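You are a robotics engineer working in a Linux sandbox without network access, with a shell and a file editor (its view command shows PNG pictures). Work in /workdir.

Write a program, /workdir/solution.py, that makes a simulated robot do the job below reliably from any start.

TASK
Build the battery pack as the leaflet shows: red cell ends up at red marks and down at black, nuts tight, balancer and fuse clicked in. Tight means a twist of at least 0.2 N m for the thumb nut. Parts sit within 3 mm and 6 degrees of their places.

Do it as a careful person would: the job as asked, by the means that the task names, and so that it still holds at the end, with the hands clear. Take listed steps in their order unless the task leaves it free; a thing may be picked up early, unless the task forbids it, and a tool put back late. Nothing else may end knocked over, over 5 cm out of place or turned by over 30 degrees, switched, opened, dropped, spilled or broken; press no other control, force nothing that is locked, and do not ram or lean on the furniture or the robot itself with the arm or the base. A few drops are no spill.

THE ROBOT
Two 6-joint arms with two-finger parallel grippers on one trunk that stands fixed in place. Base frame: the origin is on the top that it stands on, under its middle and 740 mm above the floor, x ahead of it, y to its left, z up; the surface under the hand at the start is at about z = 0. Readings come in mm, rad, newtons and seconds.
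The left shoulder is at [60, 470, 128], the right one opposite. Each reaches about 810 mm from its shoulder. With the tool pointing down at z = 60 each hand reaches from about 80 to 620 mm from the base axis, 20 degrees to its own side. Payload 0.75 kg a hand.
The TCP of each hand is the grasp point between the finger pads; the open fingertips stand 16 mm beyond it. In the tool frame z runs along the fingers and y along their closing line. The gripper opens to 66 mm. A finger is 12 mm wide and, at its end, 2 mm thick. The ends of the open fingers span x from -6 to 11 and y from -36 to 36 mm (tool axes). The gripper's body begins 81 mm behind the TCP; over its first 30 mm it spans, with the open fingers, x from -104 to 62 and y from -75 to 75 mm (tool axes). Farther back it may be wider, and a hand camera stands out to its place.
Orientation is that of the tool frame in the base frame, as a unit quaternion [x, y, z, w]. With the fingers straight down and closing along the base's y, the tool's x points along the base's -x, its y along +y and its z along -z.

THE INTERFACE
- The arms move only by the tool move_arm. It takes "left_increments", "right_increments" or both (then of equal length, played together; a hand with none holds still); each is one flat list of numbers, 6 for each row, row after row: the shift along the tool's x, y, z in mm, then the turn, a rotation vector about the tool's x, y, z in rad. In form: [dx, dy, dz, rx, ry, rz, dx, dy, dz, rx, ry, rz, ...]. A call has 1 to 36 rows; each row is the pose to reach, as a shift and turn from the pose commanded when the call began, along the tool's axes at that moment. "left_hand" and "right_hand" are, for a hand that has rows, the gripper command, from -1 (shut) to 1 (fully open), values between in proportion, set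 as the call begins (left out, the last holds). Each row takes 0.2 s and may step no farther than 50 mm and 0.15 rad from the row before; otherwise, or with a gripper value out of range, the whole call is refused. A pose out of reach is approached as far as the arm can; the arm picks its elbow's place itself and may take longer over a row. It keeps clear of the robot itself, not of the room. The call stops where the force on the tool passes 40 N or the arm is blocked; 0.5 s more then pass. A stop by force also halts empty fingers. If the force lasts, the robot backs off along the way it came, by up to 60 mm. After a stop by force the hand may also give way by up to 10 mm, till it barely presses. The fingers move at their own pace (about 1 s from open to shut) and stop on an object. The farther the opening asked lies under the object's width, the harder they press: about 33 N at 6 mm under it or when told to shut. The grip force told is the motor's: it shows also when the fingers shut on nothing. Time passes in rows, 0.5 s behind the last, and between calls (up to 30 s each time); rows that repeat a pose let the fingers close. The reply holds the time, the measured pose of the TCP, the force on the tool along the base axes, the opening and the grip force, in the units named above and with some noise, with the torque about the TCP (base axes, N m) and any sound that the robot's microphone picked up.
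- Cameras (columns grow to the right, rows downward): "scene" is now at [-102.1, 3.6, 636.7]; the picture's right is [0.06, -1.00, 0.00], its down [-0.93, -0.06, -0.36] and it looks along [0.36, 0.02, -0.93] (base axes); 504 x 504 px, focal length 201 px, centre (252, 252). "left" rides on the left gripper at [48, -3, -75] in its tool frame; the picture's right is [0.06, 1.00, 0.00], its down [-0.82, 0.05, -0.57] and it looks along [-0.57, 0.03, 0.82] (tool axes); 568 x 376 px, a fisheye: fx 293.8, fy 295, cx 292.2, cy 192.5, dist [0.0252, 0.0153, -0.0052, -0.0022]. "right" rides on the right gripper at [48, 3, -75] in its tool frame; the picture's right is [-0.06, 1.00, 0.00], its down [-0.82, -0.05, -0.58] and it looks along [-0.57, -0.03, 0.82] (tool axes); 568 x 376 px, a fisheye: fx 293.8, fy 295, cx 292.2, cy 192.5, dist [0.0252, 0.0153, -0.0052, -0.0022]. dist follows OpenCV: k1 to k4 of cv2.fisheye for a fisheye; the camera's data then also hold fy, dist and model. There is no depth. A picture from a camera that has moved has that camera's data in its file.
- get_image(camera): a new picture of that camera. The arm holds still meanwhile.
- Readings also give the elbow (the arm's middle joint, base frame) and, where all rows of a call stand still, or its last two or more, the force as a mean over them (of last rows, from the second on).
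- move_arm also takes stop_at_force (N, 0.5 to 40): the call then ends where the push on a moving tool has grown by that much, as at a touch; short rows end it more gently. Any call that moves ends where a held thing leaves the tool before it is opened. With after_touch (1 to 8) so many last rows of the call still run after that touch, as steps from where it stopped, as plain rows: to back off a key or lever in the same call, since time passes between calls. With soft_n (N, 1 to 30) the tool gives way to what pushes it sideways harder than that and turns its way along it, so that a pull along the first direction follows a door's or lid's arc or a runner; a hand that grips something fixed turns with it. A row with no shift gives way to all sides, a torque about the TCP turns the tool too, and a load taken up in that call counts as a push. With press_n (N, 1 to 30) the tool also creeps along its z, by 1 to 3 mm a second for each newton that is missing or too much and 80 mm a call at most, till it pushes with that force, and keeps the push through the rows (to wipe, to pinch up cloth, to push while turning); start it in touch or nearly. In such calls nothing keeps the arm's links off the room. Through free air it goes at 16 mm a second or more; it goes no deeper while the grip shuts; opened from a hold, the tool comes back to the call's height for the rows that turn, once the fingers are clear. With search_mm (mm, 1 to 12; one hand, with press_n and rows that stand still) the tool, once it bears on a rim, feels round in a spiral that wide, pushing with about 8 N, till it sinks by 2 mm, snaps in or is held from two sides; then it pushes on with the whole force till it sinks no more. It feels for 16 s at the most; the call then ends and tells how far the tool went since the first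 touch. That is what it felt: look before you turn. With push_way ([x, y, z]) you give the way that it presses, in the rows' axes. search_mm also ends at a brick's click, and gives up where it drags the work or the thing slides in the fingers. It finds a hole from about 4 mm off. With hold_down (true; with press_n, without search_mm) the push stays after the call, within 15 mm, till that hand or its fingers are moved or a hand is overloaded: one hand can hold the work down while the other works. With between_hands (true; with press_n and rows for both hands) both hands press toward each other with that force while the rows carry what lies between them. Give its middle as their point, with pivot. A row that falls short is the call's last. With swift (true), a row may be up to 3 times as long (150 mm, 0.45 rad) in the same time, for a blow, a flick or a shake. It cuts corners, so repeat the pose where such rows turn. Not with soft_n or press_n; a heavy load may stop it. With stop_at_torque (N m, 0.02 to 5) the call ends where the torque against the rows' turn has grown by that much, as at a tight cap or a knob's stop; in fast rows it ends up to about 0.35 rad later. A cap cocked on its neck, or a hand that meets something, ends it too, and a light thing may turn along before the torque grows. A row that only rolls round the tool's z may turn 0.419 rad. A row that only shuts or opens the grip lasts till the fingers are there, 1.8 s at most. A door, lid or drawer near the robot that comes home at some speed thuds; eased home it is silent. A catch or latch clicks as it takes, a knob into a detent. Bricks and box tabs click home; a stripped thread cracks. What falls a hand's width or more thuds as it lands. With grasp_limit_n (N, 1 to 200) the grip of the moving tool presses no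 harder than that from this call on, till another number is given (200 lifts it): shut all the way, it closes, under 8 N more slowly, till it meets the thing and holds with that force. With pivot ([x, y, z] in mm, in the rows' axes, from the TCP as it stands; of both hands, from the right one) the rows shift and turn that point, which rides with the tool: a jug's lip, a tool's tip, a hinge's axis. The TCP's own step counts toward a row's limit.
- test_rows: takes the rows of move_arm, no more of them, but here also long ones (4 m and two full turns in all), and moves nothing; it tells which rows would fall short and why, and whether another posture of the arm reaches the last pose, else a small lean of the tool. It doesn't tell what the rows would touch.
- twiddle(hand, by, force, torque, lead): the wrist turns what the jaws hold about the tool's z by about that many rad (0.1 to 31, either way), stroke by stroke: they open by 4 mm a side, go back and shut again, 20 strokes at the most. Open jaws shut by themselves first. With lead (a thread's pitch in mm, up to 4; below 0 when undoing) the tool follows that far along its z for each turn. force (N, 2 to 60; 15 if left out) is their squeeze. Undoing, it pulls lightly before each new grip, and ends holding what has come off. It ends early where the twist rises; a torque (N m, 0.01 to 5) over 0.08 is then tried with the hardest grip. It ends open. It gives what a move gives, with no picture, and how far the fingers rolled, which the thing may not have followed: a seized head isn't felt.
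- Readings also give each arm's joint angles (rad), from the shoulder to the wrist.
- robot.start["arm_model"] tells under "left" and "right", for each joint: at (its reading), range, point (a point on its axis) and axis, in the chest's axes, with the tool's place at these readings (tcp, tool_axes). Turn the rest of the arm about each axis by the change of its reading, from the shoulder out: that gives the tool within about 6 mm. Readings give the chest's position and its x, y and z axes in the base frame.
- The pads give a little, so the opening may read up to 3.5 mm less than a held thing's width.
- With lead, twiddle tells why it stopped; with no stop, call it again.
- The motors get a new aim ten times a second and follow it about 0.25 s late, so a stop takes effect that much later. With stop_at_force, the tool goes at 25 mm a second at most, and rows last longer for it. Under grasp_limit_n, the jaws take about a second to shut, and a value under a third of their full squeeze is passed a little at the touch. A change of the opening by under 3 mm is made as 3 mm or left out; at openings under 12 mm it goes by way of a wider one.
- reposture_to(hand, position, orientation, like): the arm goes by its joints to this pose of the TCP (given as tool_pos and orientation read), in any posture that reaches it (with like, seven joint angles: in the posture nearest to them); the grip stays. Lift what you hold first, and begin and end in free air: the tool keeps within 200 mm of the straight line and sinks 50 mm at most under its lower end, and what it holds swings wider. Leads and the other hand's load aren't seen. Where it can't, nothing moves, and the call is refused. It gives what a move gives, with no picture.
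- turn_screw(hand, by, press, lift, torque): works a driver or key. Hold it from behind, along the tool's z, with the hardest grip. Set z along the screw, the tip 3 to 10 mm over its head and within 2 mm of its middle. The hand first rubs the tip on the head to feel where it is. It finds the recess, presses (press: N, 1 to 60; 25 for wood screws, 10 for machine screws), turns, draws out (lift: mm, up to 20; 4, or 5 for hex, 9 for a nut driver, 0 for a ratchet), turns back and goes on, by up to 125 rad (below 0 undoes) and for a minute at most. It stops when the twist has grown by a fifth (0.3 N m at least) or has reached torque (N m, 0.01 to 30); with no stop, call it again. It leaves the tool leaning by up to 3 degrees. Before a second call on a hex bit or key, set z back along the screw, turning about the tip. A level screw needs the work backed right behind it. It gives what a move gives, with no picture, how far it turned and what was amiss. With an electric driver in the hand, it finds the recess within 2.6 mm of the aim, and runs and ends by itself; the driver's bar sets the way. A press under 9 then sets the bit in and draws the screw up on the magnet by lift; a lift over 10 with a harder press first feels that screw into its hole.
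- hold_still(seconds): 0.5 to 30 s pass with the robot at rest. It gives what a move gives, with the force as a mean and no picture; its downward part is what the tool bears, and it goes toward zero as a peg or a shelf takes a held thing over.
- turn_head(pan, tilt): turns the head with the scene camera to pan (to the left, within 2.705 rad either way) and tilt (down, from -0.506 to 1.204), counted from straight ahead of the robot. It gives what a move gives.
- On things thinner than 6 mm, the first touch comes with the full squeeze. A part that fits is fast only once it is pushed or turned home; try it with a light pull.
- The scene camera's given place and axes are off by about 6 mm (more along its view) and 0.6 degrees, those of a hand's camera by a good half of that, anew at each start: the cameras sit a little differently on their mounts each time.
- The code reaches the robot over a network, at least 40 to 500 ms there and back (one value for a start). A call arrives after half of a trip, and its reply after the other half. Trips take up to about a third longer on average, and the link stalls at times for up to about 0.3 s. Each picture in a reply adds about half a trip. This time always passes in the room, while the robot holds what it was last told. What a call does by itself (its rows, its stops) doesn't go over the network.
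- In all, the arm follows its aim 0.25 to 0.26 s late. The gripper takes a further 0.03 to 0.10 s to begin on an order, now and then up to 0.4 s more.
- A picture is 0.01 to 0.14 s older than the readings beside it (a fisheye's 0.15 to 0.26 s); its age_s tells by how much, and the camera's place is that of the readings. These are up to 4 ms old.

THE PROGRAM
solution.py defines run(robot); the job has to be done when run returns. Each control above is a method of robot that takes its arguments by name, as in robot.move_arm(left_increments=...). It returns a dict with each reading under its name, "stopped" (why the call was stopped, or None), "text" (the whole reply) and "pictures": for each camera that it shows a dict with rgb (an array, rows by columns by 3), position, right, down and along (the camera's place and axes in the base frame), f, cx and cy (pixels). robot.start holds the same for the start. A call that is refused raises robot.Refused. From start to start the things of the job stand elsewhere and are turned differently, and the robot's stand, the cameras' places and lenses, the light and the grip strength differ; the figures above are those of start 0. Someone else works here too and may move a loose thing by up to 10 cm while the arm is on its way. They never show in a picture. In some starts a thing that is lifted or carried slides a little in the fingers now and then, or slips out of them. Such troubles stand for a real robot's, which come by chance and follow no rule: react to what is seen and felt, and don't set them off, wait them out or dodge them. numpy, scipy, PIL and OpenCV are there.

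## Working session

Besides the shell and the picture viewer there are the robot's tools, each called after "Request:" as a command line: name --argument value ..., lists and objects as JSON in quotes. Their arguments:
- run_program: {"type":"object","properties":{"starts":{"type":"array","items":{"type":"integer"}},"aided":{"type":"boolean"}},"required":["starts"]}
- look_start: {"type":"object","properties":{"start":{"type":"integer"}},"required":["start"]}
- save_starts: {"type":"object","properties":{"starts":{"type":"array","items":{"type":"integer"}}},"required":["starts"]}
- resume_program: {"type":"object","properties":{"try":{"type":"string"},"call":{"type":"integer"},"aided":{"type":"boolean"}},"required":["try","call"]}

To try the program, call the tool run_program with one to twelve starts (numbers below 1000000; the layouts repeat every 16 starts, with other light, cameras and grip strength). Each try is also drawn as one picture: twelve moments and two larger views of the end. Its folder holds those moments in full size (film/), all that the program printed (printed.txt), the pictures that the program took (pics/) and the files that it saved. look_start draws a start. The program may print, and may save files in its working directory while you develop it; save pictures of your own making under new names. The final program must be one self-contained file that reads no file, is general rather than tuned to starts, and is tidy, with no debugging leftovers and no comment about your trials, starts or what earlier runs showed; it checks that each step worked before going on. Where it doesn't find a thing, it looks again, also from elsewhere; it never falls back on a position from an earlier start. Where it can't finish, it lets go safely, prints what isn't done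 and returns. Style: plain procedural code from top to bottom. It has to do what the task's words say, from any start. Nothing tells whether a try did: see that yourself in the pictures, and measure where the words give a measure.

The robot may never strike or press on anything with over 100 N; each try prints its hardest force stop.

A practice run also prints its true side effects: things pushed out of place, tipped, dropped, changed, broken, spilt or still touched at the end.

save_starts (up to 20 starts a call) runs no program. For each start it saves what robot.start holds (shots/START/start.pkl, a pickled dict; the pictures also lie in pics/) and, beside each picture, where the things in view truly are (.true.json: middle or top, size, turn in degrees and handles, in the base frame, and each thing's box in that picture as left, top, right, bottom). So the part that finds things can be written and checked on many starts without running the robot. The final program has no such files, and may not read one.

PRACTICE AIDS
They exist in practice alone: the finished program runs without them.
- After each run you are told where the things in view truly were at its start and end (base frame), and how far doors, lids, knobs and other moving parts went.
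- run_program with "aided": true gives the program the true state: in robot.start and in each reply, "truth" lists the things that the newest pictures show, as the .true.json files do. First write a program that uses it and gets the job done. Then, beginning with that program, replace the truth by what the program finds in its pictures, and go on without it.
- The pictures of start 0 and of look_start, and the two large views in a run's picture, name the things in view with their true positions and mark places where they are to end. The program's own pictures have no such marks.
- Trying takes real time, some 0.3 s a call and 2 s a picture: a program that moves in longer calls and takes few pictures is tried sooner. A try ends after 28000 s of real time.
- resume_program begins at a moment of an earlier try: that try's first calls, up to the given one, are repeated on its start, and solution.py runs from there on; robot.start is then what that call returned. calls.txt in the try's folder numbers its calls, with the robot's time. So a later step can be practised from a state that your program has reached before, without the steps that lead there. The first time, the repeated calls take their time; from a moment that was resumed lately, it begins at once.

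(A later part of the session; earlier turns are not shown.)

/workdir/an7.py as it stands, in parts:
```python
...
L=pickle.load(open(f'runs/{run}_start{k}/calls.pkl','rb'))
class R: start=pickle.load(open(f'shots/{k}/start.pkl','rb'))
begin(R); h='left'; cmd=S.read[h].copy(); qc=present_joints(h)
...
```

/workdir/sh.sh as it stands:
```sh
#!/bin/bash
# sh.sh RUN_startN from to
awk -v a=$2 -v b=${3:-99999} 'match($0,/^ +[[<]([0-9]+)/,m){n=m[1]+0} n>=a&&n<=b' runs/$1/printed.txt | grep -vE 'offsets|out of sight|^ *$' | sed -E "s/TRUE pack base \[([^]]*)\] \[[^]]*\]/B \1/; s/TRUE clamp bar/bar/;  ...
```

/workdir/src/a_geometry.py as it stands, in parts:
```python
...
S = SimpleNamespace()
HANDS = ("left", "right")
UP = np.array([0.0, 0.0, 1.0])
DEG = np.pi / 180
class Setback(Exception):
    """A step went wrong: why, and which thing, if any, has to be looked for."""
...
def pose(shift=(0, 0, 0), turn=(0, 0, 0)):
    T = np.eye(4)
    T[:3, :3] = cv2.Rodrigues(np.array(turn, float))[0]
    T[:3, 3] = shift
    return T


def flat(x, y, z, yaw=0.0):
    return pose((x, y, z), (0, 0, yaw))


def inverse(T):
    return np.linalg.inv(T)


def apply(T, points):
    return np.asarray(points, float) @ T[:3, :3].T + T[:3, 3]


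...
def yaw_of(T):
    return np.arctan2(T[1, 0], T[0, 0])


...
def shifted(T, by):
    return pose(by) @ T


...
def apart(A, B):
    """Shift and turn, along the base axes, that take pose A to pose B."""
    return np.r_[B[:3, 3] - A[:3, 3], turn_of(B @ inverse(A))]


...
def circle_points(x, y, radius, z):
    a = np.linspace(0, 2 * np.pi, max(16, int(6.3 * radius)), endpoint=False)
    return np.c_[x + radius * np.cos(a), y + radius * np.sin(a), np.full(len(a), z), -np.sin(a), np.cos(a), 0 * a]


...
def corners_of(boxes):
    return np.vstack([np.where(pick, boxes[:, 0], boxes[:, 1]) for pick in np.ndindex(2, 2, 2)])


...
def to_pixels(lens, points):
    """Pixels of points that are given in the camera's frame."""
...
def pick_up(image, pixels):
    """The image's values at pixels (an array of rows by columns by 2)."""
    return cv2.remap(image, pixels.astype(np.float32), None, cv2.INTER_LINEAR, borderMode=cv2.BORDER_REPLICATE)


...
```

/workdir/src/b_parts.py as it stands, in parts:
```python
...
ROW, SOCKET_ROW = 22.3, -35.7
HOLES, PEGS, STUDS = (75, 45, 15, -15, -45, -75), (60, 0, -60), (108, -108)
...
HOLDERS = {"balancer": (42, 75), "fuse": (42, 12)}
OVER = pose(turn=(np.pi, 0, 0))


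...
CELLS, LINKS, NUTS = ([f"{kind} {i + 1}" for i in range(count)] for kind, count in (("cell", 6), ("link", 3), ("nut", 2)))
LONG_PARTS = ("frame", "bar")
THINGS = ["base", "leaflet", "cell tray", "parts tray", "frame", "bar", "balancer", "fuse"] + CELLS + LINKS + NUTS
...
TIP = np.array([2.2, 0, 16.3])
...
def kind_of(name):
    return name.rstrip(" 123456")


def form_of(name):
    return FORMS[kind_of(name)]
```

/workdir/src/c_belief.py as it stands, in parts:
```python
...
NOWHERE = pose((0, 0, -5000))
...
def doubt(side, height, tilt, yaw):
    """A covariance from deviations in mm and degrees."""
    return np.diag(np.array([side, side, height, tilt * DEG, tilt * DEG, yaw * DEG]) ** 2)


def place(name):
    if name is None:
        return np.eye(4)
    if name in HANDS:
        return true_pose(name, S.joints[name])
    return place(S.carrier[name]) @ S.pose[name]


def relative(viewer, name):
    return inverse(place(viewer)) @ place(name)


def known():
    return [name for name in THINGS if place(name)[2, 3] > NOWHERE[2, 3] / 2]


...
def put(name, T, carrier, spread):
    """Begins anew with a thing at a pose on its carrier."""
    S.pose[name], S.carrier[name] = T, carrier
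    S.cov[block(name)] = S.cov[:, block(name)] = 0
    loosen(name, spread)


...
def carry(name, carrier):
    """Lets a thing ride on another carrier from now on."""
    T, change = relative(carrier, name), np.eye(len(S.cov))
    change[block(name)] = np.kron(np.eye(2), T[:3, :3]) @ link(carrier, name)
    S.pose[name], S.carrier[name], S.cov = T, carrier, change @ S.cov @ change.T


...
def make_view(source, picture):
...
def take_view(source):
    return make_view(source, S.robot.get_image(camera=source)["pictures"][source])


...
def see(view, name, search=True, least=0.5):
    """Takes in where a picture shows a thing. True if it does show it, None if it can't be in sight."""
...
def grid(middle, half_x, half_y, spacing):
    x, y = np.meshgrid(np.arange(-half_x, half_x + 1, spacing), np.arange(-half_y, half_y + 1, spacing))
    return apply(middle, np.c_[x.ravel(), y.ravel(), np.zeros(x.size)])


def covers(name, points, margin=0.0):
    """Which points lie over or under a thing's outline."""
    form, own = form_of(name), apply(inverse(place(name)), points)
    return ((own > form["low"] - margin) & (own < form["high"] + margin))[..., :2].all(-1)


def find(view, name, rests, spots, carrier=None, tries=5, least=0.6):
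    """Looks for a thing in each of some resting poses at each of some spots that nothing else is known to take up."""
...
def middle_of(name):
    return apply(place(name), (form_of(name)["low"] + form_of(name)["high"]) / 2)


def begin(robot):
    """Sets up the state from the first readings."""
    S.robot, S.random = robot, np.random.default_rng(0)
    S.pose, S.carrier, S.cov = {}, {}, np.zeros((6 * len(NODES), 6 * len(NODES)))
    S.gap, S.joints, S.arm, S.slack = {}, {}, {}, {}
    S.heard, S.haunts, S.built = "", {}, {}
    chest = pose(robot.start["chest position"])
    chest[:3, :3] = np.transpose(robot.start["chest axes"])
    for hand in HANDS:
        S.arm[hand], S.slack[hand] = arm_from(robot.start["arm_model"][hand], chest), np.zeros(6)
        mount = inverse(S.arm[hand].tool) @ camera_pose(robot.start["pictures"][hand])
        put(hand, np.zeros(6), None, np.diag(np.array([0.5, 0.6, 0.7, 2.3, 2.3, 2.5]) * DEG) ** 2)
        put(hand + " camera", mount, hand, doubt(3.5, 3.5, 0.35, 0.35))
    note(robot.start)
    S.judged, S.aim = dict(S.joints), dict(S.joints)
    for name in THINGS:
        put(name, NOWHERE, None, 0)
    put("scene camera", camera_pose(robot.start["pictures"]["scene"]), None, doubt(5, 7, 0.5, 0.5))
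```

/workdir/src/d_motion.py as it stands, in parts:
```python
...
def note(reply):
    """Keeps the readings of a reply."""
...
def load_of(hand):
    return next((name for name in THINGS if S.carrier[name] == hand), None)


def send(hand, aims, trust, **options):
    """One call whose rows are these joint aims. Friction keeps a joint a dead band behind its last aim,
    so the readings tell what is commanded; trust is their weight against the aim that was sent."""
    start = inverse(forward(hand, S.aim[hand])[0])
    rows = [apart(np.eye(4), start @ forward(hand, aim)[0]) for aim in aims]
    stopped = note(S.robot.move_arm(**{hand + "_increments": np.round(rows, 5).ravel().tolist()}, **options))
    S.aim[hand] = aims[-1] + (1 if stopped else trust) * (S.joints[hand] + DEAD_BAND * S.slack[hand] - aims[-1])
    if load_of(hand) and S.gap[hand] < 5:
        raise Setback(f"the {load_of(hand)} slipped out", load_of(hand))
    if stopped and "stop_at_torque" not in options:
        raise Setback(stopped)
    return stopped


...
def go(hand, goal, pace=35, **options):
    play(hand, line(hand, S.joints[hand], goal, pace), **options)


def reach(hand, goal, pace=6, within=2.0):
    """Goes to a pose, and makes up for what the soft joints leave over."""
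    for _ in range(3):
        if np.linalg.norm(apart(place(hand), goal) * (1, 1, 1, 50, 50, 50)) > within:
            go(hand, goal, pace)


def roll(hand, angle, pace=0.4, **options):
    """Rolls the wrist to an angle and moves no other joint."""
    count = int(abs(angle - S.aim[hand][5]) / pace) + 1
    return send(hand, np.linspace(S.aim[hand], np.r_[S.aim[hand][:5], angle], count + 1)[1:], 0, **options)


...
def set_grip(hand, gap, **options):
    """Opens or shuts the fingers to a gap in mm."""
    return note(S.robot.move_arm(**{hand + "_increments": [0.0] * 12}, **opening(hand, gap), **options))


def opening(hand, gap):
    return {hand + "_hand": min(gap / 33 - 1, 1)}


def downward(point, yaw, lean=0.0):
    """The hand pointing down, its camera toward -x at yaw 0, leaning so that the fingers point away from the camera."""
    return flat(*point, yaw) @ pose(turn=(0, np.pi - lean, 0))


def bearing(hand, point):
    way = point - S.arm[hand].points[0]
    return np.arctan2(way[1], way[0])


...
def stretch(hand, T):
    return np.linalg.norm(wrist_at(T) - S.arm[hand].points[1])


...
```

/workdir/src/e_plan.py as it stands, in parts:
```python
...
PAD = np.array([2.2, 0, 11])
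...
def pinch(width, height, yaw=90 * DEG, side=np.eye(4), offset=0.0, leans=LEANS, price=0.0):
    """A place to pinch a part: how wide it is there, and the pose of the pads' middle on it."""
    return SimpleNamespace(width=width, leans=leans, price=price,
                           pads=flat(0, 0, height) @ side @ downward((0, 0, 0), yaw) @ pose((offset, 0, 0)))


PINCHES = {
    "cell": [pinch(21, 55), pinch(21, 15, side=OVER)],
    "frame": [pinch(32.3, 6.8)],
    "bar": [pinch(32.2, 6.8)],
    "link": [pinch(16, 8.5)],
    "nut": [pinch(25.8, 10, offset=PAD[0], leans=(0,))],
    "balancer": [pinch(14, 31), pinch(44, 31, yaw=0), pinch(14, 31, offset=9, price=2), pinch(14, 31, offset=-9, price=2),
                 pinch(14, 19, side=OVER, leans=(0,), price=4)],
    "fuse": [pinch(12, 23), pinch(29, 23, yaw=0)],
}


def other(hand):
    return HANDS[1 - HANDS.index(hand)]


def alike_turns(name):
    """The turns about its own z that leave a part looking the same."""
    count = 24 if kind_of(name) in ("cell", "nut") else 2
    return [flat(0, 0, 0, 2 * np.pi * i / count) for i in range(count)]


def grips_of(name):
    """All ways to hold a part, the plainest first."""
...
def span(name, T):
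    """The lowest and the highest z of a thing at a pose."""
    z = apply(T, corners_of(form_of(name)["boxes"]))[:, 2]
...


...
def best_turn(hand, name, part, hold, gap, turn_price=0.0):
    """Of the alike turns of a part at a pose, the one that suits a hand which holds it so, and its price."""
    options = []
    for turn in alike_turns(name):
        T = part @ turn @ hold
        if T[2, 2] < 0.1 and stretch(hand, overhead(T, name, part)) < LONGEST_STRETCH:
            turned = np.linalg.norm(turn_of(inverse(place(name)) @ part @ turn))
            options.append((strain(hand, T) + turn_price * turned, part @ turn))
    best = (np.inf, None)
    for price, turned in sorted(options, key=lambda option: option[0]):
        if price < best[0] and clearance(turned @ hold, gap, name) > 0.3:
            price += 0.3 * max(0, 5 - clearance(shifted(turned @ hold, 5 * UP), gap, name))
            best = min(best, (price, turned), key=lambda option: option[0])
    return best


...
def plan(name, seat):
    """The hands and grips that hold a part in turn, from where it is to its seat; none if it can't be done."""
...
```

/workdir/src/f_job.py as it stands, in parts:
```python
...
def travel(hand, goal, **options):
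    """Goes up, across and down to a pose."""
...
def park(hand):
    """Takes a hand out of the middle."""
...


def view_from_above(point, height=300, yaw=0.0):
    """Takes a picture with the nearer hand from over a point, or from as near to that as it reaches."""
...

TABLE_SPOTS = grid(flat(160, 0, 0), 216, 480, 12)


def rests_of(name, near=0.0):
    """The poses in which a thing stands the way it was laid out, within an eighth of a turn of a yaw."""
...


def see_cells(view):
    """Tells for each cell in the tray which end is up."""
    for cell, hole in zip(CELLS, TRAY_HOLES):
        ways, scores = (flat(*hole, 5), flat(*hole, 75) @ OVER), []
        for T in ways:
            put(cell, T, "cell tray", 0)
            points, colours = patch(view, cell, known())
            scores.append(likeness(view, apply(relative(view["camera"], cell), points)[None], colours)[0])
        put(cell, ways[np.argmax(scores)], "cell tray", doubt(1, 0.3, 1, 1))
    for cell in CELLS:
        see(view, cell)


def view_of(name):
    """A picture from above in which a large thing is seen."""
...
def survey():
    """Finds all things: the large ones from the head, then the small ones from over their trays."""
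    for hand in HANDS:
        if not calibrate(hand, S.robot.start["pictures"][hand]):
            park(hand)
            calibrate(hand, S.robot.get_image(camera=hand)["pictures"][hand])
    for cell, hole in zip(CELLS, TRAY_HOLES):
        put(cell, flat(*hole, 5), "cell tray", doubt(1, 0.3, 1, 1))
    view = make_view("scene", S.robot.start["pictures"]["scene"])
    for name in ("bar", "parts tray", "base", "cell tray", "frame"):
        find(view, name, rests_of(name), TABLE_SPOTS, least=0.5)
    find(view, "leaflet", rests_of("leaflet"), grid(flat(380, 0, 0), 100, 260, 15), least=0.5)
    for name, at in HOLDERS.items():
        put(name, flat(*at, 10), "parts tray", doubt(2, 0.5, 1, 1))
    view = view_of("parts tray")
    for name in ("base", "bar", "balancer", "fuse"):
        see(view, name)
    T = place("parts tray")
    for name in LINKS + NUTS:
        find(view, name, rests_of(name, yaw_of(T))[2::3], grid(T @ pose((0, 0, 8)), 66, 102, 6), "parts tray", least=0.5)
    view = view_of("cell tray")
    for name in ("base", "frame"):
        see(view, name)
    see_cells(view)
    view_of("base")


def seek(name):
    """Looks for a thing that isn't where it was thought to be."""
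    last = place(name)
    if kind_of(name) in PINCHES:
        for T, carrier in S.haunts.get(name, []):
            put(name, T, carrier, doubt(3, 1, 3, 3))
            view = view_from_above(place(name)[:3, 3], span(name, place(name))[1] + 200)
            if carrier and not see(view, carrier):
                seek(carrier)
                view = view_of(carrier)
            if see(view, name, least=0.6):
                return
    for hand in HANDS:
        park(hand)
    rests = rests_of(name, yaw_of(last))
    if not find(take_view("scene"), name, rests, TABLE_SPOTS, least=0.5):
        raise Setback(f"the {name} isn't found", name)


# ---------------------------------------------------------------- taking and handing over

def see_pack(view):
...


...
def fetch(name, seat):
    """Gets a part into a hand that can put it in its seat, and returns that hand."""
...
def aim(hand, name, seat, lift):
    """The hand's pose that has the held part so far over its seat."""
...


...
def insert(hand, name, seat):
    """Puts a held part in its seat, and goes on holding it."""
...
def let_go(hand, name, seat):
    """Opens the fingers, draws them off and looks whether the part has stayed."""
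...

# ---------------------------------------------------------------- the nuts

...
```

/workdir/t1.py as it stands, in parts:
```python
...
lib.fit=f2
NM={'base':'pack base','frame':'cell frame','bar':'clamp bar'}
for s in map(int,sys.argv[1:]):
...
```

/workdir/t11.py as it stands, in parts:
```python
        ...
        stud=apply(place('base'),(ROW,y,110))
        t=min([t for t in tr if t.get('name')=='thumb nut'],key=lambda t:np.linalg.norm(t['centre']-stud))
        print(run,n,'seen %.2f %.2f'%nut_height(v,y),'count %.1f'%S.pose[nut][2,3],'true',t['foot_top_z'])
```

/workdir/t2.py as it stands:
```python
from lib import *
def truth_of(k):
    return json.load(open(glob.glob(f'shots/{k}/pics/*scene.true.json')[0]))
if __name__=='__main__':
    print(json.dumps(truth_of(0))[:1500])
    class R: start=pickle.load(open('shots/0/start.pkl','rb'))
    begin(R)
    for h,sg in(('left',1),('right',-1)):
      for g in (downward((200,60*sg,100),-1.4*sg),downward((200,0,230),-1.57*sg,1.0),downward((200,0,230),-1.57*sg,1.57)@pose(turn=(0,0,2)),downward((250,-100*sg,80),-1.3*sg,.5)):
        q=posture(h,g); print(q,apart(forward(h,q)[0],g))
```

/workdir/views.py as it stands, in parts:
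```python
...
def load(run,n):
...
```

```bash
cd /workdir && W=230 ./sh.sh 020_start1 296 | grep -vE 'frame:|bar:' | head -70; cat exp7.py | head -40
```

```text
 [296] l r2 t=634.4 p=[216.5, 171.2, 80] F=[7.2, -6.2, -1.2] gap=13 
line up 1.69 [ 1.4 0. -4.6 -2. 0.5 -2.6]
 [297] l r2 t=635.8 p=[214.9, 171.6, 76.1] F=[-1, 2, 1.2] gap=13 
line up 1.52 [ 2.8 0. -2.3 2. 0.6 -3.8]
 [298] l r2 t=637.1 p=[214.6, 172.1, 77.9] F=[3.9, -6.5, -1.3] gap=13 
line up 1.35 [ 3.5 0. 1.1 0.4 -0.9 -3.3]
 [299] l r2 t=638.5 p=[215.1, 172.3, 79.8] F=[4.1, -7.3, -1.2] gap=13 
line up 0.93 [ 1.7 0. 3.7 2.1 -3.7 -3.1]
 [300] l r2 t=639.8 p=[215.6, 173.5, 76.1] F=[-5.2, 5, -0.7] gap=13 
line up 0.95 [-1.3 0. 3.7 0.6 -2.5 -0.4]
 [301] l r2 t=641.2 p=[215.7, 172.8, 79.2] F=[-0.5, -0.4, -5.6] gap=13 
line up 0.43 [-3.1 0. -2.4 3.5 7.7 -5.2]
 [302] l r4 t=643 p=[215.2, 173.2, 72.9] F=[-4.5, 4.1, -0.2] gap=13 
entered [-0. -0.2 0.1] [-4.5, 4.1, -0.2]
 [303] l r4 t=644.8 p=[214.4, 170.1, 65.3] F=[-0.7, 1, 9.8] gap=13.1 
 <304> base: 0.85 step [ 0.3 0.2 0.3 0. -0.2 0. ] 
 <304> balancer: 0.68 step [-0.4 2.2 1.1 2.6 0.4 0.2] 
 B 225, 102, 58 -113 0; TRUE balancer module [213, 166, 40] [19, 61] -114 5; TRUE fuse [242, -194, 26] [10, 41] -72 0;
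 [305] l r15 {'press_n': 3, 'push_way': [0.369, -0.008, 0.929]} t=650.1 p=[214.1, 170, 64] F=[-0.5, -0.7, 5] gap=13.1 
['time_s: 650.1', 'left_tool_pos: [214.1, 170, 64]', 'left_orientation: [0.819, 0.546, -0.145, 0.095]', 'left_contact_force: [-0.5, -0.7, 5]', 'left_mean force: [1.14, -1.68, 6.28]', 'left_wrist_torque: [0.02, 0.05, 0.06]', 'left_
 <306> base: 0.83 step [-0.2 0. -0.2 0. 0. 0. ] 
 <306> balancer: 0.72 step [ 0. 0.5 0.3 0.7 -0. 0.1] 
 B 225, 102, 58 -113 0; TRUE balancer module [213, 166, 40] [18, 61] -114 5; TRUE fuse [242, -194, 26] [10, 41] -72 0;
 [307] l r15 {'press_n': 8, 'push_way': [0.369, -0.008, 0.929]} t=655.5 p=[214, 169.9, 63.2] F=[-1.1, 1.4, 9.6] gap=13 
['time_s: 655.5', 'left_tool_pos: [214, 169.9, 63.2]', 'left_orientation: [0.82, 0.545, -0.146, 0.096]', 'left_contact_force: [-1.1, 1.4, 9.6]', 'left_mean force: [-0.59, 1.19, 10.49]', 'left_wrist_torque: [0.14, 0.12, 0]', 'left_
 <308> base: 0.87 step [ 0.1 -0.1 0. -0. -0. -0. ] 
 <308> balancer: 0.84 step [ 0. 1.9 1. 2.6 -0.1 0.1] 
 B 225, 102, 58 -113 0; TRUE balancer module [213, 165, 39] [17, 60] -114 5; TRUE fuse [242, -194, 26] [10, 41] -72 0;
 [309] l r15 {'press_n': 15, 'push_way': [0.371, -0.009, 0.928]} t=660.8 p=[213.8, 169.7, 62] F=[-2.2, 4.8, 16.6] gap=13.1 
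['time_s: 660.8', 'left_tool_pos: [213.8, 169.7, 62]', 'left_orientation: [0.82, 0.544, -0.146, 0.098]', 'left_contact_force: [-2.2, 4.8, 16.6]', 'left_mean force: [-1.74, 4.49, 16.88]', 'left_wrist_torque: [0.32, 0.23, -0.04]', '
 <310> base: 0.85 step [-0. -0.2 -0. -0. 0. -0. ] 
 <310> balancer: 0.83 step [-0.1 0.2 0.1 0.3 0.1 0.1] 
 B 225, 102, 58 -113 0; TRUE balancer module [213, 165, 38] [16, 59] -114 5; TRUE fuse [242, -194, 26] [10, 41] -72 0;
 [311] l r15 {'press_n': 25, 'push_way': [0.373, -0.013, 0.927]} t=665.9 p=[214.6, 171.1, 56.8] F=[-4.8, 11.7, 30.8] gap=13.1 heard: snap
['time_s: 665.9', 'left_tool_pos: [214.6, 171.1, 56.8]', 'left_orientation: [0.82, 0.544, -0.147, 0.102]', 'left_contact_force: [-4.8, 11.7, 30.8]', 'left_mean force: [-3.99, 10.81, 27.48]', 'left_wrist_torque: [0.43, 0.41, -0.04]
 <312> base: 0.84 step [ 0.3 0.2 0. 0. -0.1 -0. ] 
 <312> balancer: 0.82 step [-0.4 -1.7 1.5 -3.8 0.5 -0.2] 
 B 225, 102, 58 -113 0; TRUE balancer module [213, 166, 34] [14, 53] -114 1; TRUE fuse [242, -194, 26] [10, 41] -72 0;
 [313] l r2 {h: -0.333} t=669.5 p=[214.4, 171, 56.7] F=[1, -1.9, -0.2] gap=22.1 
 [314] l r5 t=671.6 p=[215.3, 172.4, 85.2] F=[0.3, 0.2, -6.6] gap=22.1 
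 <315> base: 0.84 step [-0.6 -0. -0.3 0. 0.1 -0.1] 
 <315> balancer: 0.79 step [-0.3 -0. 0.4 1.6 0.9 0. ] 
seated [-0.3 -0. 0.3 1.6 0.9 0. ]
 B 225, 102, 58 -113 0; TRUE balancer module [213, 166, 34] [14, 53] -114 0; TRUE fuse [242, -194, 26] [10, 41] -72 0;
--- fuse right 12 0.0
 [316] l r31 t=680.5 p=[228.6, 386.3, 200.5] F=[1, -1.1, -4] gap=22.1 
 [317] r r25 {h: -0.151} t=686.7 p=[241.5, -188.4, 101] F=[0.7, 0.6, 3.5] gap=27.7 
 <318> parts tray: 0.93 step [-5.5 -0.3 -1. 0.4 0.9 -0.4] 
 <318> fuse: 0.82 step [-0.3 0.4 1.1 1.1 -1.1 0.1] 
 [319] r r4 t=689.6 p=[238.3, -190, 61] F=[0, 0, 3.7] gap=27.7 
 <320> parts tray: 0.82 step [ 0.2 -0.6 -0. 0. 0.2 -0.1] 
 <320> fuse: 0.83 step [-0.1 0.3 -0.8 -0.2 0.1 -0.1] 
 [321] r r2 t=691.9 p=[237.9, -190.5, 62.9] F=[3.1, 6.5, -2.6] gap=27.7 
 [322] r r5 t=693.9 p=[238.5, -189.6, 42.6] F=[1.1, 0.2, 3.9] gap=27.7 
grip miss [ 0.1 -1. 0.1 -0.1 -0. -0.2]
 [323] r r2 {h: -1.0} t=695.7 p=[237.5, -191, 40.9] F=[0.1, -1.1, 3.5] gap=11 
 [324] r r5 t=697.6 p=[236.6, -189.2, 68.1] F=[0.8, 0, -5.5] gap=11 
True
 B 225, 102, 58 -113 0; TRUE balancer module [213, 166, 34] [14, 53] -114 0; TRUE fuse [242, -193, 53] [37, 69] -71 4;
 [325] r r26 t=704 p=[163.9, 69.4, 78.2] F=[2.3, 6.6, 2.3] gap=11 
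 <326> base: 0.88 step [ 3.1 2.1 -1.6 0.1 -0. 0.2] 
 <326> fuse: 0.61 step [-0.1 -0.2 -0.5 -0.6 -0.1 -0. ] 
 [327] r r3 t=707.4 p=[170.9, 69.3, 63.7] F=[4.8, 17.6, -0.6] gap=11 
 <328> base: 0.86 step [-0.2 -0.1 0.1 0. 0.1 -0. ] 
 <328> fuse: 0.64 step [ 0.1 0.1 -0.6 -0.1 -0.2 0.1] 
 [329] r r2 t=710 p=[168.6, 69.5, 62.5] F=[3.7, 14.6, -1] gap=11 
line up 0.86 [ 0.4 0. -3.3 -3.5 6.3 -2.7]
 [330] r r2 t=711.4 p=[168.5, 69.5, 62.7] F=[3, 13.3, -1.4] gap=11 
line up 0.82 [ 0.5 0. -3.5 -3.5 6.8 -2.5]
 [331] r r2 t=712.9 p=[168.4, 69.7, 62.9] F=[2.4, 12.8, -1] gap=11 
def tell(kind):
    for t in DEV.truth or []:
        if t.get('name') in kind: print('  TRUE',t['name'],t['centre'],t['foot_top_z'],t['yaw'],t['tilt'],end=';')
    print()
def body(robot):
    resume(robot); T=['balancer module','fuse','pack base']
    for kind,seat in STEPS[-2:]:
        name=kind; a,b=plan(name,seat); h=a.hand; print('---',name,h,a.grip.width,a.grip.price)
        print(take_up(name,a)); tell(T)
        seat=bring_over(h,name,seat,b.grip)
        lower(h,name,seat,13,0.6,3)
        look_at_work(h,name,1,3); print('offsets',offsets(name,seat,place(name)).mean(0)); tell(T)
        for n in (3,8,15,25):
            send(h,[S.aim[h]]*15,0,press_n=n,push_way=(-place(h)[2,:3]).round(4).tolist())
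            print([l for l in S.reply['text'].split('\n') if not l.startswith(('left' if h=='right' else 'right','chest','head'))],list(S.reply.keys())[-6:])
            look_at_work(h,name,1,3); print('offsets',offsets(name,seat,place(name)).mean(0)); tell(T)
        let_go(h,name,seat,b.grip); tell(T)
run=guarded(body)
```

```bash
cd /workdir && rm -rf src_old3 && cp -r src src_old3 && python3 - <<'E'
def sub(p,a,b,n=1):
    s=open(p).read(); assert s.count(a)>=1,(p,a); open(p,'w').write(s.replace(a,b) if n==0 else s.replace(a,b,n))
# --- motion
sub('src/d_motion.py','''    if load_of(hand) and S.gap[hand] < 5:
        raise Setback(f"the {load_of(hand)} slipped out", load_of(hand))
    if stopped and "stop_at_torque" not in options:
        raise Setback(stopped)
    return stopped
''','''    check_loads()
    if stopped and "stop_at_torque" not in options:
        raise Setback(stopped)
    return stopped
''')
sub('src/d_motion.py','''def send(hand, aims''','''def check_loads():
    for hand in HANDS:
        name = load_of(hand)
        if name and (S.gap[hand] < 5 or f"({hand} hand): the held thing left" in (S.reply["stopped"] or "")):
            carry(name, None)
            raise Setback(f"the {name} slipped out", name)


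def send(hand, aims''')
sub('src/c_belief.py','''    return make_view(source, S.robot.get_image(camera=source)["pictures"][source])
''','''    note(S.robot.get_image(camera=source))
    check_loads()
    return make_view(source, S.reply["pictures"][source])
''')
sub('src/c_belief.py','''    S.heard, S.haunts, S.built = "", {}, {}
''','''    S.heard, S.haunts, S.built, S.friction = "", {}, {}, {hand: [] for hand in HANDS}
''')
# --- plan
sub('src/e_plan.py','''PINCHES = {
    "cell": [pinch(21, 55), pinch(21, 15, side=OVER)],
    "frame": [pinch(32.3, 6.8)],
    "bar": [pinch(32.2, 6.8)],
    "link": [pinch(16, 8.5)],
    "nut": [pinch(25.8, 10, offset=PAD[0], leans=(0,))],
    "balancer": [pinch(14, 31), pinch(44, 31, yaw=0), pinch(14, 31, offset=9, price=2), pinch(14, 31, offset=-9, price=2),
                 pinch(14, 19, side=OVER, leans=(0,), price=4)],
    "fuse": [pinch(12, 23), pinch(29, 23, yaw=0)],
}
''','''def spare(width, height, side, yaw=0.0, out=0.0):
    """A pinch for a part that has fallen over, or that passes between the hands."""
    return pinch(width, height, yaw, side @ pose(out * UP), leans=(0, 24, -24), price=5)


PINCHES = {
    "cell": [pinch(21, 55), pinch(21, 15, side=OVER), spare(21, 18, SIDE), spare(21, 52, SIDE)],
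    "frame": [pinch(32.3, 6.8)],
    "bar": [pinch(32.2, 6.8)],
    "link": [pinch(16, 8.5), spare(43.5, 1.3, OVER), spare(43.5, 1.3, SIDE)],
    "nut": [pinch(25.8, 10, offset=PAD[0], leans=(0,)), spare(25.8, 7, OVER), spare(25.8, 9, SIDE)],
    "balancer": [pinch(14, 31), pinch(44, 31, yaw=0), pinch(14, 31, offset=9, price=2), pinch(14, 31, offset=-9, price=2),
                 spare(44, 19, OVER), spare(44, 19, SIDE, out=1)],
    "fuse": [pinch(12, 23), pinch(29, 23, yaw=0), spare(29, 18, OVER), spare(29, 18, SIDE, out=1.5)],
}
''')
sub('src/b_parts.py','''OVER = pose(turn=(np.pi, 0, 0))
''','''OVER, SIDE = pose(turn=(np.pi, 0, 0)), pose(turn=(0, np.pi / 2, 0))
''')

s=open('src/f_job.py').read()
# --- finding
a=s.index('def seek(name):'); b=s.index('# ---------------------------------------------------------------- taking and handing over')
s=s[:a]+'''def falls_of(name):
    """All poses in which a part may come to rest on a level top, with its middle over the origin."""
    form, rests = form_of(name), []
    attitudes = (np.eye(4),) if name in LONG_PARTS else (np.eye(4), OVER, SIDE)
    for attitude in attitudes:
        corners = apply(attitude, corners_of(form["boxes"]))
        rest = shifted(attitude, -np.r_[(corners.min(0) + corners.max(0))[:2] / 2, corners[:, 2].min()])
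        yaws = range(0, 360, 15) if attitude is SIDE else [0] if kind_of(name) in ("cell", "nut") else range(0, 180, 9)
        rests += [flat(0, 0, 0, yaw * DEG) @ rest for yaw in yaws]
    return rests


def find_fallen(view, name, near):
    """Looks round a point for a part that lies in any way on the table, a tray or the pack's plate."""
    spots = grid(flat(*near[:2], 0), 126, 126, 12 if name in LONG_PARTS else 6)
    for least in (0.75, 0.55):
        for carrier, top in (("parts tray", 8), ("cell tray", 24), ("base", 8.5), (None, 0)):
            there = spots[covers(carrier, spots)] if carrier else spots
            if len(there) and find(view, name, falls_of(name), there + top * UP, carrier, least=least):
                return True
    return False


def look_down_at(point, height=280):
    """A picture from above, with the large things in it sighted."""
    view = view_from_above(point, height)
    for name in LARGE:
        if name in known() and np.linalg.norm((middle_of(name) - point)[:2]) < 220:
            see(view, name)
    return view


def seek_large(name):
    """Looks for a large thing from the head, and then from over the table."""
    rests = rests_of(name, yaw_of(place(name)))
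    for hand in HANDS:
        park(hand)
    if find(take_view("scene"), name, rests, TABLE_SPOTS, least=0.5):
        return True
    rests += rests_of(name, yaw_of(place(name)) + np.pi / 2)
    return any(find(look_down_at(point, 340), name, rests, TABLE_SPOTS) for point in LOOKOUTS)


def seek_small(name):
    """Looks for a small part where it has lately been, then round there, then all over the table."""
    last = middle_of(name)
    for T, carrier in S.haunts.get(name, []):
        point = (place(carrier) @ T)[:3, 3]
        if np.linalg.norm((point - last)[:2]) < 80:
            view = look_down_at(point, point[2] + 220)
            if carrier and not see(view, carrier):
                seek(carrier)
                view_of(carrier)
                last = point = (place(carrier) @ T)[:3, 3]
                view = look_down_at(point, point[2] + 220)
            put(name, T, carrier, doubt(3, 0.5, 2, 5))
            if see(view, name, least=0.45 if name in NUTS else 0.6):
                return True
    put(name, NOWHERE, None, 0)
    points = [last] + sorted(LOOKOUTS, key=lambda point: np.linalg.norm(point - last))
    return any(find_fallen(look_down_at(point), name, point) for point in points)


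def seek(name):
    """Looks for a thing that isn't where it was thought to be."""
    if not (seek_large if name in LARGE + LONG_PARTS else seek_small)(name):
        raise Setback(f"the {name} isn't found", name)


'''+s[b:]
s=s.replace('''TABLE_SPOTS = grid(flat(160, 0, 0), 216, 480, 12)
''','''TABLE_SPOTS = grid(flat(160, 0, 0), 216, 480, 12)
LOOKOUTS = [point for point in grid(flat(240, 0, 0), 180, 450, 180) if np.linalg.norm(point) > 150]
LARGE = ("base", "parts tray", "cell tray")
''')
a=s.index('# ---------------------------------------------------------------- the nuts')
s=s[:a]+'''def is_seated(name, seat):
    steps = [apart(seat @ turn, relative("base", name)) for turn in alike_turns(name)]
    step = min(steps, key=lambda step: np.linalg.norm(step[3:]))
    return np.linalg.norm(step[:3]) < 3.5 and np.linalg.norm(step[3:]) < 9 * DEG


def free_spots():
    spots = TABLE_SPOTS[(np.linalg.norm(TABLE_SPOTS, axis=1) > 130) & (TABLE_SPOTS[:, 0] > 20)]
    for name in known():
        if S.carrier[name] not in HANDS:
            spots = spots[~covers(name, spots, 35)]
    return spots


def pass_on(name):
    """Stands a part on the table where both hands reach it."""
    grip = grips_of(name)[0]
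    for spot in sorted(free_spots(), key=lambda spot: abs(spot[1]))[:150]:
        T = flat(*spot, np.pi / 2)
        if all(best_turn(hand, name, T, grip.hand, grip.width + 16)[0] < 4 for hand in HANDS):
            seat = inverse(place("base")) @ T
            hand = fetch(name, seat)
            let_go(hand, name, insert(hand, name, seat))
            return carry(name, None)


def bring(name, seat):
    """Puts a part in its seat. Returns the hand, which still holds it, and the seat as the part is turned."""
    if name not in HOLDERS and not plan(name, seat):
        pass_on(name)
    hand = fetch(name, seat)
    return hand, insert(hand, name, seat)


def build_in(name, seat):
    if not is_seated(name, seat):
        hand, seat = bring(name, seat)
        let_go(hand, name, seat)
    S.built[name] = seat


# ---------------------------------------------------------------- the nuts

PITCH, STROKE, TIGHT = 1.0, 2.8, 0.2
ON_STUD, ON_BAR = 115, 109


def clockwise(hand):
    """The way that the wrist's joint goes to do up a screw."""
    return np.sign(S.arm[hand].axes[5] @ S.arm[hand].tool[:3, 2])


def nut_grip(nut, yaw, lift=0.0):
    return downward(apply(place(nut), (0, 0, 10 + PAD[2] + lift)), yaw)


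def set_height(nut, height):
    stud = min(STUDS, key=lambda y: abs(y - S.pose[nut][1, 3]))
    put(nut, flat(ROW, stud, np.clip(height, ON_BAR, ON_STUD)), "base", doubt(0.3, 0.5, 0.2, 0.1))


def seen_height(view, nut):
    """How high a nut stands on its stud, by where the picture shows its dark bore."""
    heights = np.arange(ON_BAR - 3, ON_STUD + 3, 0.25)
    rings = [circle_points(*S.pose[nut][:2, 3], radius, 12.3)[:, :3] + heights[:, None, None] * UP for radius in (4.6, 2.2)]
    outer, inner = (np.log(pick_up(view["image"], to_pixels(view, apply(relative(view["camera"], "base"), ring))) + 5)
                    for ring in rings)
    return heights[(outer.mean((1, 2)) - inner.mean((1, 2))).argmax()]


def sight_pack(hand):
    view = take_view(hand)
    if not see_pack(view):
        raise Setback("the pack isn't where it was", "base")
    return view


def go_to_nut(nut):
    """Brings the nearer hand, open, round a nut on its stud, and returns that hand."""
    hand = min(HANDS, key=lambda hand: stretch(hand, nut_grip(nut, 0)))
    yaw = bearing(hand, place(nut)[:3, 3])
    if np.linalg.norm((place(hand) - nut_grip(nut, yaw))[:3, 3]) > 6:
        park(other(hand))
        travel(hand, nut_grip(nut, yaw, 45), **opening(hand, 42))
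        for lift in (15, 0):
            sight_pack(hand)
            go(hand, nut_grip(nut, yaw, lift), pace=10)
    return hand


def room_to_turn(hand):
    return STROKE - clockwise(hand) * S.aim[hand][5]


def grip_nut(hand, nut, room):
    """Opens the hand, rolls it back if it has less room to turn than that, and grips the nut anew.
    The wrist takes up its friction first, so that whatever twist then grows is the nut's."""
    set_grip(hand, 42)
    if room_to_turn(hand) < room:
        roll(hand, -clockwise(hand) * STROKE)
    height = seen_height(sight_pack(hand), nut)
    if height > S.pose[nut][2, 3] + 3.5:
        set_height(nut, height - 2)
    reach(hand, nut_grip(nut, yaw_of(place(hand)) + np.pi), within=2.5)
    roll(hand, S.aim[hand][5] + 0.04 * clockwise(hand))
    S.friction[hand].append(S.reply[hand + "_wrist_torque"][2])
    set_grip(hand, 0)
    if not 21 < S.gap[hand] < 28:
        raise Setback(f"the fingers missed the {nut}", nut)


def turn_nut(hand, nut, angle, pace, twist):
    """Turns the gripped nut by an angle, or as far as the wrist goes. Tells whether the twist grew so far."""
    before = S.joints[hand][5]
    stopped = roll(hand, S.aim[hand][5] + clockwise(hand) * min(angle, room_to_turn(hand)), pace, stop_at_torque=twist)
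    set_height(nut, S.pose[nut][2, 3] - abs(S.joints[hand][5] - before) / (2 * np.pi) * PITCH)
    if S.gap[hand] < 15:
        raise Setback(f"the fingers slid off the {nut}")
    return bool(stopped)


def leave_nut(hand):
    set_grip(hand, 42)
    go(hand, shifted(place(hand), 45 * UP), pace=12)


def screw_on(nut, seat):
    """Starts a nut on its stud and runs it down to just over the bar."""
    if np.linalg.norm((relative("base", nut) - seat)[:2, 3]) > 3.5 or S.carrier[nut] != "base":
        hand, _ = bring(nut, seat)
        put(nut, seat, "base", 0)
        turn_nut(hand, nut, 2 * np.pi, 0.3, 0.45)
        set_grip(hand, 42)
    set_height(nut, S.pose[nut][2, 3])
    hand = go_to_nut(nut)
    for _ in range(12):
        to_go = (S.pose[nut][2, 3] - ON_BAR - 0.4) / PITCH * 2 * np.pi
        if to_go < 0.5:
            S.built[nut] = S.pose[nut]
            return leave_nut(hand)
        grip_nut(hand, nut, to_go)
        turn_nut(hand, nut, to_go, 0.4, 0.15)
    raise Setback(f"the {nut} doesn't run down")


def tighten(nut):
    """Turns a nut on in short steps, from a new grip whenever it resists, till the twist has stopped the wrist
    twice. A weak grip slips before the twist that is first asked for; then less is asked, but more than tight."""
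    set_height(nut, S.pose[nut][2, 3])
    hand, resists, bites, stops = go_to_nut(nut), True, 0, 0
    for _ in range(45):
        if resists or room_to_turn(hand) < 0.35:
            grip_nut(hand, nut, 2.0)
            gripped_at, fresh = place(hand)[:2, 3], True
        stopped = turn_nut(hand, nut, 0.35, 0.07, max(TIGHT + 0.02, 0.36 - 0.015 * bites))
        twist = S.reply[hand + "_wrist_torque"][2] - np.mean(S.friction[hand])
        resists = stopped or twist > 0.09 or np.linalg.norm(place(hand)[:2, 3] - gripped_at) > 2.5
        bites, stops = bites + resists, stops + stopped
        if stops == 2:
            return leave_nut(hand)
    raise Setback(f"the {nut} doesn't come tight")


# ---------------------------------------------------------------- the job

STEPS = ([("cell", flat(ROW, y, 15)) for y in HOLES[::2]] + [("cell", flat(ROW, y, 85) @ OVER) for y in HOLES[1::2]]
         + [("frame", flat(ROW, 0, 72))] + [("link", flat(ROW, y, 85)) for y in PEGS] + [("bar", flat(ROW, 0, 99))]
         + [("nut", flat(ROW, y, ON_STUD)) for y in STUDS] + [("tight nuts", None)]
         + [("balancer", flat(SOCKET_ROW, 55, 12)), ("fuse", flat(SOCKET_ROW, -55, 12))])


def next_part(kind, seat):
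    """Of the loose parts of a kind, the nearest one that stands the right way up, if any does."""
    loose = [name for name in THINGS if kind_of(name) == kind and name not in S.built]
    return min(loose, key=lambda name: np.linalg.norm(middle_of(name) - middle_of("base")) - 1000 * place(name)[2, 2] * seat[2, 2])


def free_hands():
    """Opens fingers that have shut on what they don't carry."""
    for hand in HANDS:
        if not load_of(hand) and S.gap[hand] > 5 and S.reply[hand + "_grasp_force"] > 5:
            set_grip(hand, S.gap[hand] + 14)


def persist(action, *arguments):
    """Does something; after a setback, looks for what was lost and goes at it again."""
    lost = None
    for attempts_left in range(7, -1, -1):
        try:
            free_hands()
            if lost:
                seek(lost)
            return action(*arguments)
        except (Setback, S.robot.Refused) as setback:
            print(f"Setback: {setback}")
            lost = getattr(setback, "lost", None)
            if not attempts_left:
                raise Setback(str(setback))


def do_step(kind, seat):
    if kind == "tight nuts":
        for nut in NUTS:
            persist(tighten, nut)
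    else:
        persist(screw_on if kind == "nut" else build_in, next_part(kind, seat), seat)


def clear_hands():
    """Sets down on the table whatever is still held, and takes both hands away."""
    for hand in HANDS:
        name = load_of(hand)
        if name:
            spot = min(free_spots(), key=lambda spot: np.linalg.norm(spot - S.arm[hand].points[0] - (200, 0, 0)))
            T = downward(spot, 0)
            travel(hand, shifted(T, (1 - min(span(name, T @ S.pose[name])[0], -TIP[2])) * UP))
            carry(name, None)
            set_grip(hand, 66)
        park(hand)


def inspect():
    """Looks the pack over from above, and returns the parts on top that aren't in their places."""
    view = view_of("base")
    return [name for name in ("bar", "balancer", "fuse") if not (see(view, name) and is_seated(name, S.built[name]))]


def run(robot):
    begin(robot)
    steps = list(STEPS)
    try:
        persist(survey)
        while steps:
            do_step(*steps[0])
            steps.pop(0)
        amiss = persist(inspect)
        print("Not seen in place: " + ", ".join(amiss) if amiss else "The pack is built.")
    except Setback as setback:
        print(f"Stopped: {setback}. Not done: " + (", ".join(kind for kind, _ in steps) or "the last look"))
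    try:
        persist(clear_hands)
    except Setback as setback:
        print(f"The hands aren't clear: {setback}")
'''
open('src/f_job.py','w').write(s)
E
cat > t3.py <<'E'
from lib import *
from t2 import truth_of
KN={'pack base':'base','cell frame':'frame','clamp bar':'bar','balancer module':'balancer','fuse':'fuse','round cell':'cell','cell link':'link','thumb nut':'nut','cell carrier':'cell tray','pack parts board':'parts tray'}
def setup(k):
    class R: start=pickle.load(open(f'shots/{k}/start.pkl','rb'))
    begin(R); cnt={}
    for t in truth_of(k)['things']:
        if t['name'] not in KN: continue
        kind=KN[t['name']]; cnt[kind]=cnt.get(kind,0)+1; n=kind+(f' {cnt[kind]}' if kind in('cell','link','nut') else '')
        T=flat(*t['centre'][:2],t['foot_top_z'][0],(t['yaw']+90)*DEG)
        if t['tilt']>90: T=flat(0,0,70)@T@OVER
        put(n,T,None,0)
    view=make_view('scene',R.start['pictures']['scene'])
    find(view, "leaflet", rests_of("leaflet"), grid(flat(380, 0, 0), 100, 260, 15), least=0.5)
if __name__=='__main__':
  for k in map(int,sys.argv[1:]):
    setup(k); t=time.time(); out=[]
    for kind,seat in STEPS:
        if seat is None: continue
        n=next_part(kind,seat); ways=plan(n,seat); s=kind[:3]+':'
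        if not ways:
            grip=grips_of(n)[0]
            for spot in sorted(free_spots(), key=lambda spot: abs(spot[1]))[:150]:
                T = flat(*spot, np.pi / 2)
                if all(best_turn(hand, n, T, grip.hand, grip.width + 16)[0] < 4 for hand in HANDS): 
                    put(n,T,None,0); s+=f'relay({spot[0]:.0f},{spot[1]:.0f})'; ways=plan(n,seat); break
        s+='>'.join(f"{w.hand[0]}{w.grip.width:.0f}/{w.grip.price:.0f}" for w in ways) if ways else 'NONE'
        out.append(s); put(n,seat,'base',0); S.built[n]=seat
    print(k,'leaflet' in known(),' '.join(out),round(time.time()-t,1),flush=True)
E
export OMP_NUM_THREADS=1; (python3 t3.py 0 1 2 3 4 5 6 7 > /tmp/a.txt 2>&1 &) ; python3 t3.py 8 9 10 11 12 13 14 15 >/tmp/b.txt 2>&1; sleep 15; cat /tmp/a.txt /tmp/b.txt
```

```text
0 True cel:l21/0 cel:l21/0 cel:l21/0 cel:l21/0 cel:l21/0 cel:l21/0>r21/0 fra:l32/0 lin:r16/2 lin:r16/0 lin:r16/0 bar:r32/1 nut:r26/0>l26/5 nut:r26/0 bal:r14/1 fus:r12/0 13.5
1 True cel:l21/0 cel:l21/0 cel:l21/0 cel:l21/0 cel:l21/0 cel:l21/0>r21/0 fra:l32/0 lin:l16/2 lin:r16/1 lin:r16/0 bar:r32/1 nut:r26/0>l26/5 nut:r26/0 bal:l14/2 fus:r29/0 14.9
2 True cel:l21/0 cel:l21/0 cel:l21/0 cel:l21/0 cel:l21/0 cel:l21/0>r21/0 fra:l32/0 lin:r16/2 lin:r16/1 lin:r16/0 bar:r32/1 nut:r26/0>l26/5 nut:r26/0 bal:r14/2 fus:r12/0 14.6
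3 True cel:l21/0 cel:l21/0 cel:l21/0 cel:l21/0 cel:l21/0 cel:l21/0>r21/0 fra:l32/0 lin:l16/3 lin:r16/1 lin:r16/0 bar:r32/1 nut:r26/0>l26/5 nut:r26/0 bal:r14/4 fus:r12/0 15.9
4 True cel:l21/0 cel:l21/0 cel:l21/0 cel:l21/0 cel:l21/0 cel:l21/0>r21/0 fra:l32/0 lin:r16/1 lin:r16/0 lin:r16/0 bar:r32/0 nut:r26/0>l26/5 nut:r26/0 bal:r14/1 fus:r12/0 13.6
5 True cel:l21/0 cel:l21/0 cel:l21/0 cel:l21/0 cel:l21/0 cel:l21/0>r21/0 fra:l32/0 lin:r16/1 lin:r16/0 lin:r16/0 bar:r32/0 nut:r26/0>l26/5 nut:r26/0 bal:r14/0 fus:r12/0 15.1
6 True cel:l21/0 cel:l21/0 cel:l21/0 cel:l21/0 cel:l21/0 cel:l21/0>r21/0 fra:l32/0 lin:l16/2 lin:r16/1 lin:r16/0 bar:r32/1 nut:r26/0>l26/5 nut:r26/0 bal:r14/2 fus:r12/0 14.9
7 True cel:l21/0 cel:l21/0 cel:l21/0 cel:l21/0 cel:l21/0 cel:l21/0>r21/0 fra:l32/0 lin:r16/2 lin:r16/1 lin:r16/0 bar:r32/1 nut:r26/0>l26/5 nut:r26/0 bal:r14/1 fus:r12/0 12.3
8 True cel:l21/0 cel:l21/0 cel:l21/1 cel:l21/0 cel:l21/1 cel:l21/0>r21/0 fra:l32/0 lin:r16/0 lin:r16/0 lin:r16/0 bar:r32/0 nut:r26/0>l26/5 nut:r26/0 bal:r44/0 fus:r12/0 13.4
9 True cel:l21/0 cel:l21/0 cel:l21/0 cel:l21/0 cel:l21/0 cel:l21/0>r21/0 fra:l32/0 lin:r16/1 lin:r16/0 lin:r16/0 bar:r32/0 nut:r26/0>l26/5 nut:r26/0 bal:r44/1 fus:r29/0 12.2
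10 True cel:l21/0 cel:l21/0 cel:l21/0 cel:l21/0 cel:l21/0 cel:l21/0>r21/0 fra:l32/0 lin:r16/2 lin:r16/1 lin:r16/0 bar:r32/1 nut:r26/0>l26/5 nut:r26/0 bal:r14/1 fus:r12/0 15.1
11 True cel:l21/0 cel:l21/0 cel:l21/0 cel:l21/0 cel:l21/0 cel:l21/0>r21/0 fra:l32/0 lin:r16/0 lin:r16/0 lin:r16/0 bar:r32/0 nut:r26/0>l26/5 nut:r26/0 bal:r44/0 fus:r12/0 13.2
12 True cel:l21/0 cel:l21/0 cel:l21/1 cel:l21/0 cel:l21/1 cel:l21/0>r21/0 fra:l32/0 lin:r16/0 lin:r16/0 lin:r16/0 bar:r32/0 nut:r26/0>l26/5 nut:r26/0 bal:r44/0 fus:r12/0 11.5
13 True cel:l21/0 cel:l21/0 cel:l21/0 cel:l21/0 cel:l21/0 cel:l21/0>r21/0 fra:l32/0 lin:r16/2 lin:r16/1 lin:r16/0 bar:r32/1 nut:r26/0>l26/5 nut:r26/0 bal:r14/2 fus:r12/0 16.5
14 True cel:l21/0 cel:l21/0 cel:l21/1 cel:l21/0 cel:l21/1 cel:l21/0>r21/0 fra:l32/0 lin:r16/0 lin:r16/0 lin:r16/0 bar:r32/0 nut:r26/0>l26/5 nut:r26/0 bal:r44/0 fus:r12/0 14.3
15 True cel:l21/0 cel:l21/0 cel:l21/0 cel:l21/0 cel:l21/0 cel:l21/0>r21/0 fra:l32/0 lin:r16/1 lin:r16/0 lin:r16/0 bar:r32/0 nut:r26/0>l26/5 nut:r26/0 bal:r44/0 fus:r29/0 13.5
```

```bash
cd /workdir && sed -i 's/if T\[2, 2\] < 0.1 and stretch/if T[2, 2] < -0.6 and stretch/' src/e_plan.py && export OMP_NUM_THREADS=1; (python3 t3.py 0 1 2 3 4 5 6 7 > /tmp/a.txt 2>&1 &) ; python3 t3.py 8 9 10 11 12 13 14 15 >/tmp/b.txt 2>&1; sleep 15; cat /tmp/a.txt /tmp/b.txt | sed 's/cel:l21\/0 //g'
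```

```text
0 True cel:l21/0>r21/0 fra:l32/0 lin:r16/2 lin:r16/0 lin:r16/0 bar:r32/1 nut:relay(112,-72)l26/0 nut:r26/0 bal:r14/1 fus:r12/0 10.8
1 True cel:l21/0>r21/0 fra:l32/0 lin:l16/2 lin:r16/1 lin:r16/0 bar:r32/1 nut:relay(292,0)l26/0 nut:r26/0 bal:l14/2 fus:r29/0 12.6
2 True cel:l21/0>r21/0 fra:l32/0 lin:r16/2 lin:r16/1 lin:r16/0 bar:r32/1 nut:relay(304,0)l26/0 nut:r26/0 bal:r14/2 fus:r12/0 11.9
3 True cel:l21/0>r21/0 fra:l32/0 lin:l16/3 lin:r16/1 lin:r16/0 bar:r32/1 nut:relay(256,0)l26/0 nut:r26/0 bal:r14/4 fus:r12/0 13.4
4 True cel:l21/0>r21/0 fra:l32/0 lin:r16/1 lin:r16/0 lin:r16/0 bar:r32/0 nut:relay(268,0)l26/0 nut:r26/0 bal:r14/1 fus:r12/0 11.7
5 True cel:l21/0>r21/0 fra:l32/0 lin:r16/1 lin:r16/0 lin:r16/0 bar:r32/0 nut:relay(304,0)l26/0 nut:r26/0 bal:r14/0 fus:r12/0 10.1
6 True cel:l21/0>r21/0 fra:l32/0 lin:l16/2 lin:r16/1 lin:r16/0 bar:r32/1 nut:relay(292,0)l26/0 nut:r26/0 bal:r14/2 fus:r12/0 11.8
7 True cel:l21/0>r21/0 fra:l32/0 lin:r16/2 lin:r16/1 lin:r16/0 bar:r32/1 nut:relay(136,-36)l26/0 nut:r26/0 bal:r14/1 fus:r12/0 10.1
8 True cel:l21/1 cel:l21/1 cel:l21/0>r21/0 fra:l32/0 lin:r16/0 lin:r16/0 lin:r16/0 bar:r32/0 nut:relay(316,0)l26/0 nut:r26/0 bal:r44/0 fus:r12/0 11.1
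9 True cel:l21/0>r21/0 fra:l32/0 lin:r16/1 lin:r16/0 lin:r16/0 bar:r32/0 nut:relay(316,0)l26/0 nut:r26/0 bal:r44/1 fus:r29/0 11.2
10 True cel:l21/0>r21/0 fra:l32/0 lin:r16/2 lin:r16/1 lin:r16/0 bar:r32/1 nut:relay(316,0)l26/0 nut:r26/0 bal:r14/1 fus:r12/0 12.3
11 True cel:l21/0>r21/0 fra:l32/0 lin:r16/0 lin:r16/0 lin:r16/0 bar:r32/0 nut:relay(280,0)l26/0 nut:r26/0 bal:r44/0 fus:r12/0 10.4
12 True cel:l21/1 cel:l21/1 cel:l21/0>r21/0 fra:l32/0 lin:r16/0 lin:r16/0 lin:r16/0 bar:r32/0 nut:relay(280,0)l26/0 nut:r26/0 bal:r44/0 fus:r12/0 10.6
13 True cel:l21/0>r21/0 fra:l32/0 lin:r16/2 lin:r16/1 lin:r16/0 bar:r32/1 nut:relay(112,72)l26/0 nut:r26/0 bal:r14/2 fus:r12/0 12.0
14 True cel:l21/1 cel:l21/1 cel:l21/0>r21/0 fra:l32/0 lin:r16/0 lin:r16/0 lin:r16/0 bar:r32/0 nut:relay(112,-72)l26/0 nut:r26/0 bal:r44/0 fus:r12/0 10.7
15 True cel:l21/0>r21/0 fra:l32/0 lin:r16/1 lin:r16/0 lin:r16/0 bar:r32/0 nut:relay(292,0)l26/0 nut:r26/0 bal:r44/0 fus:r29/0 10.7
```

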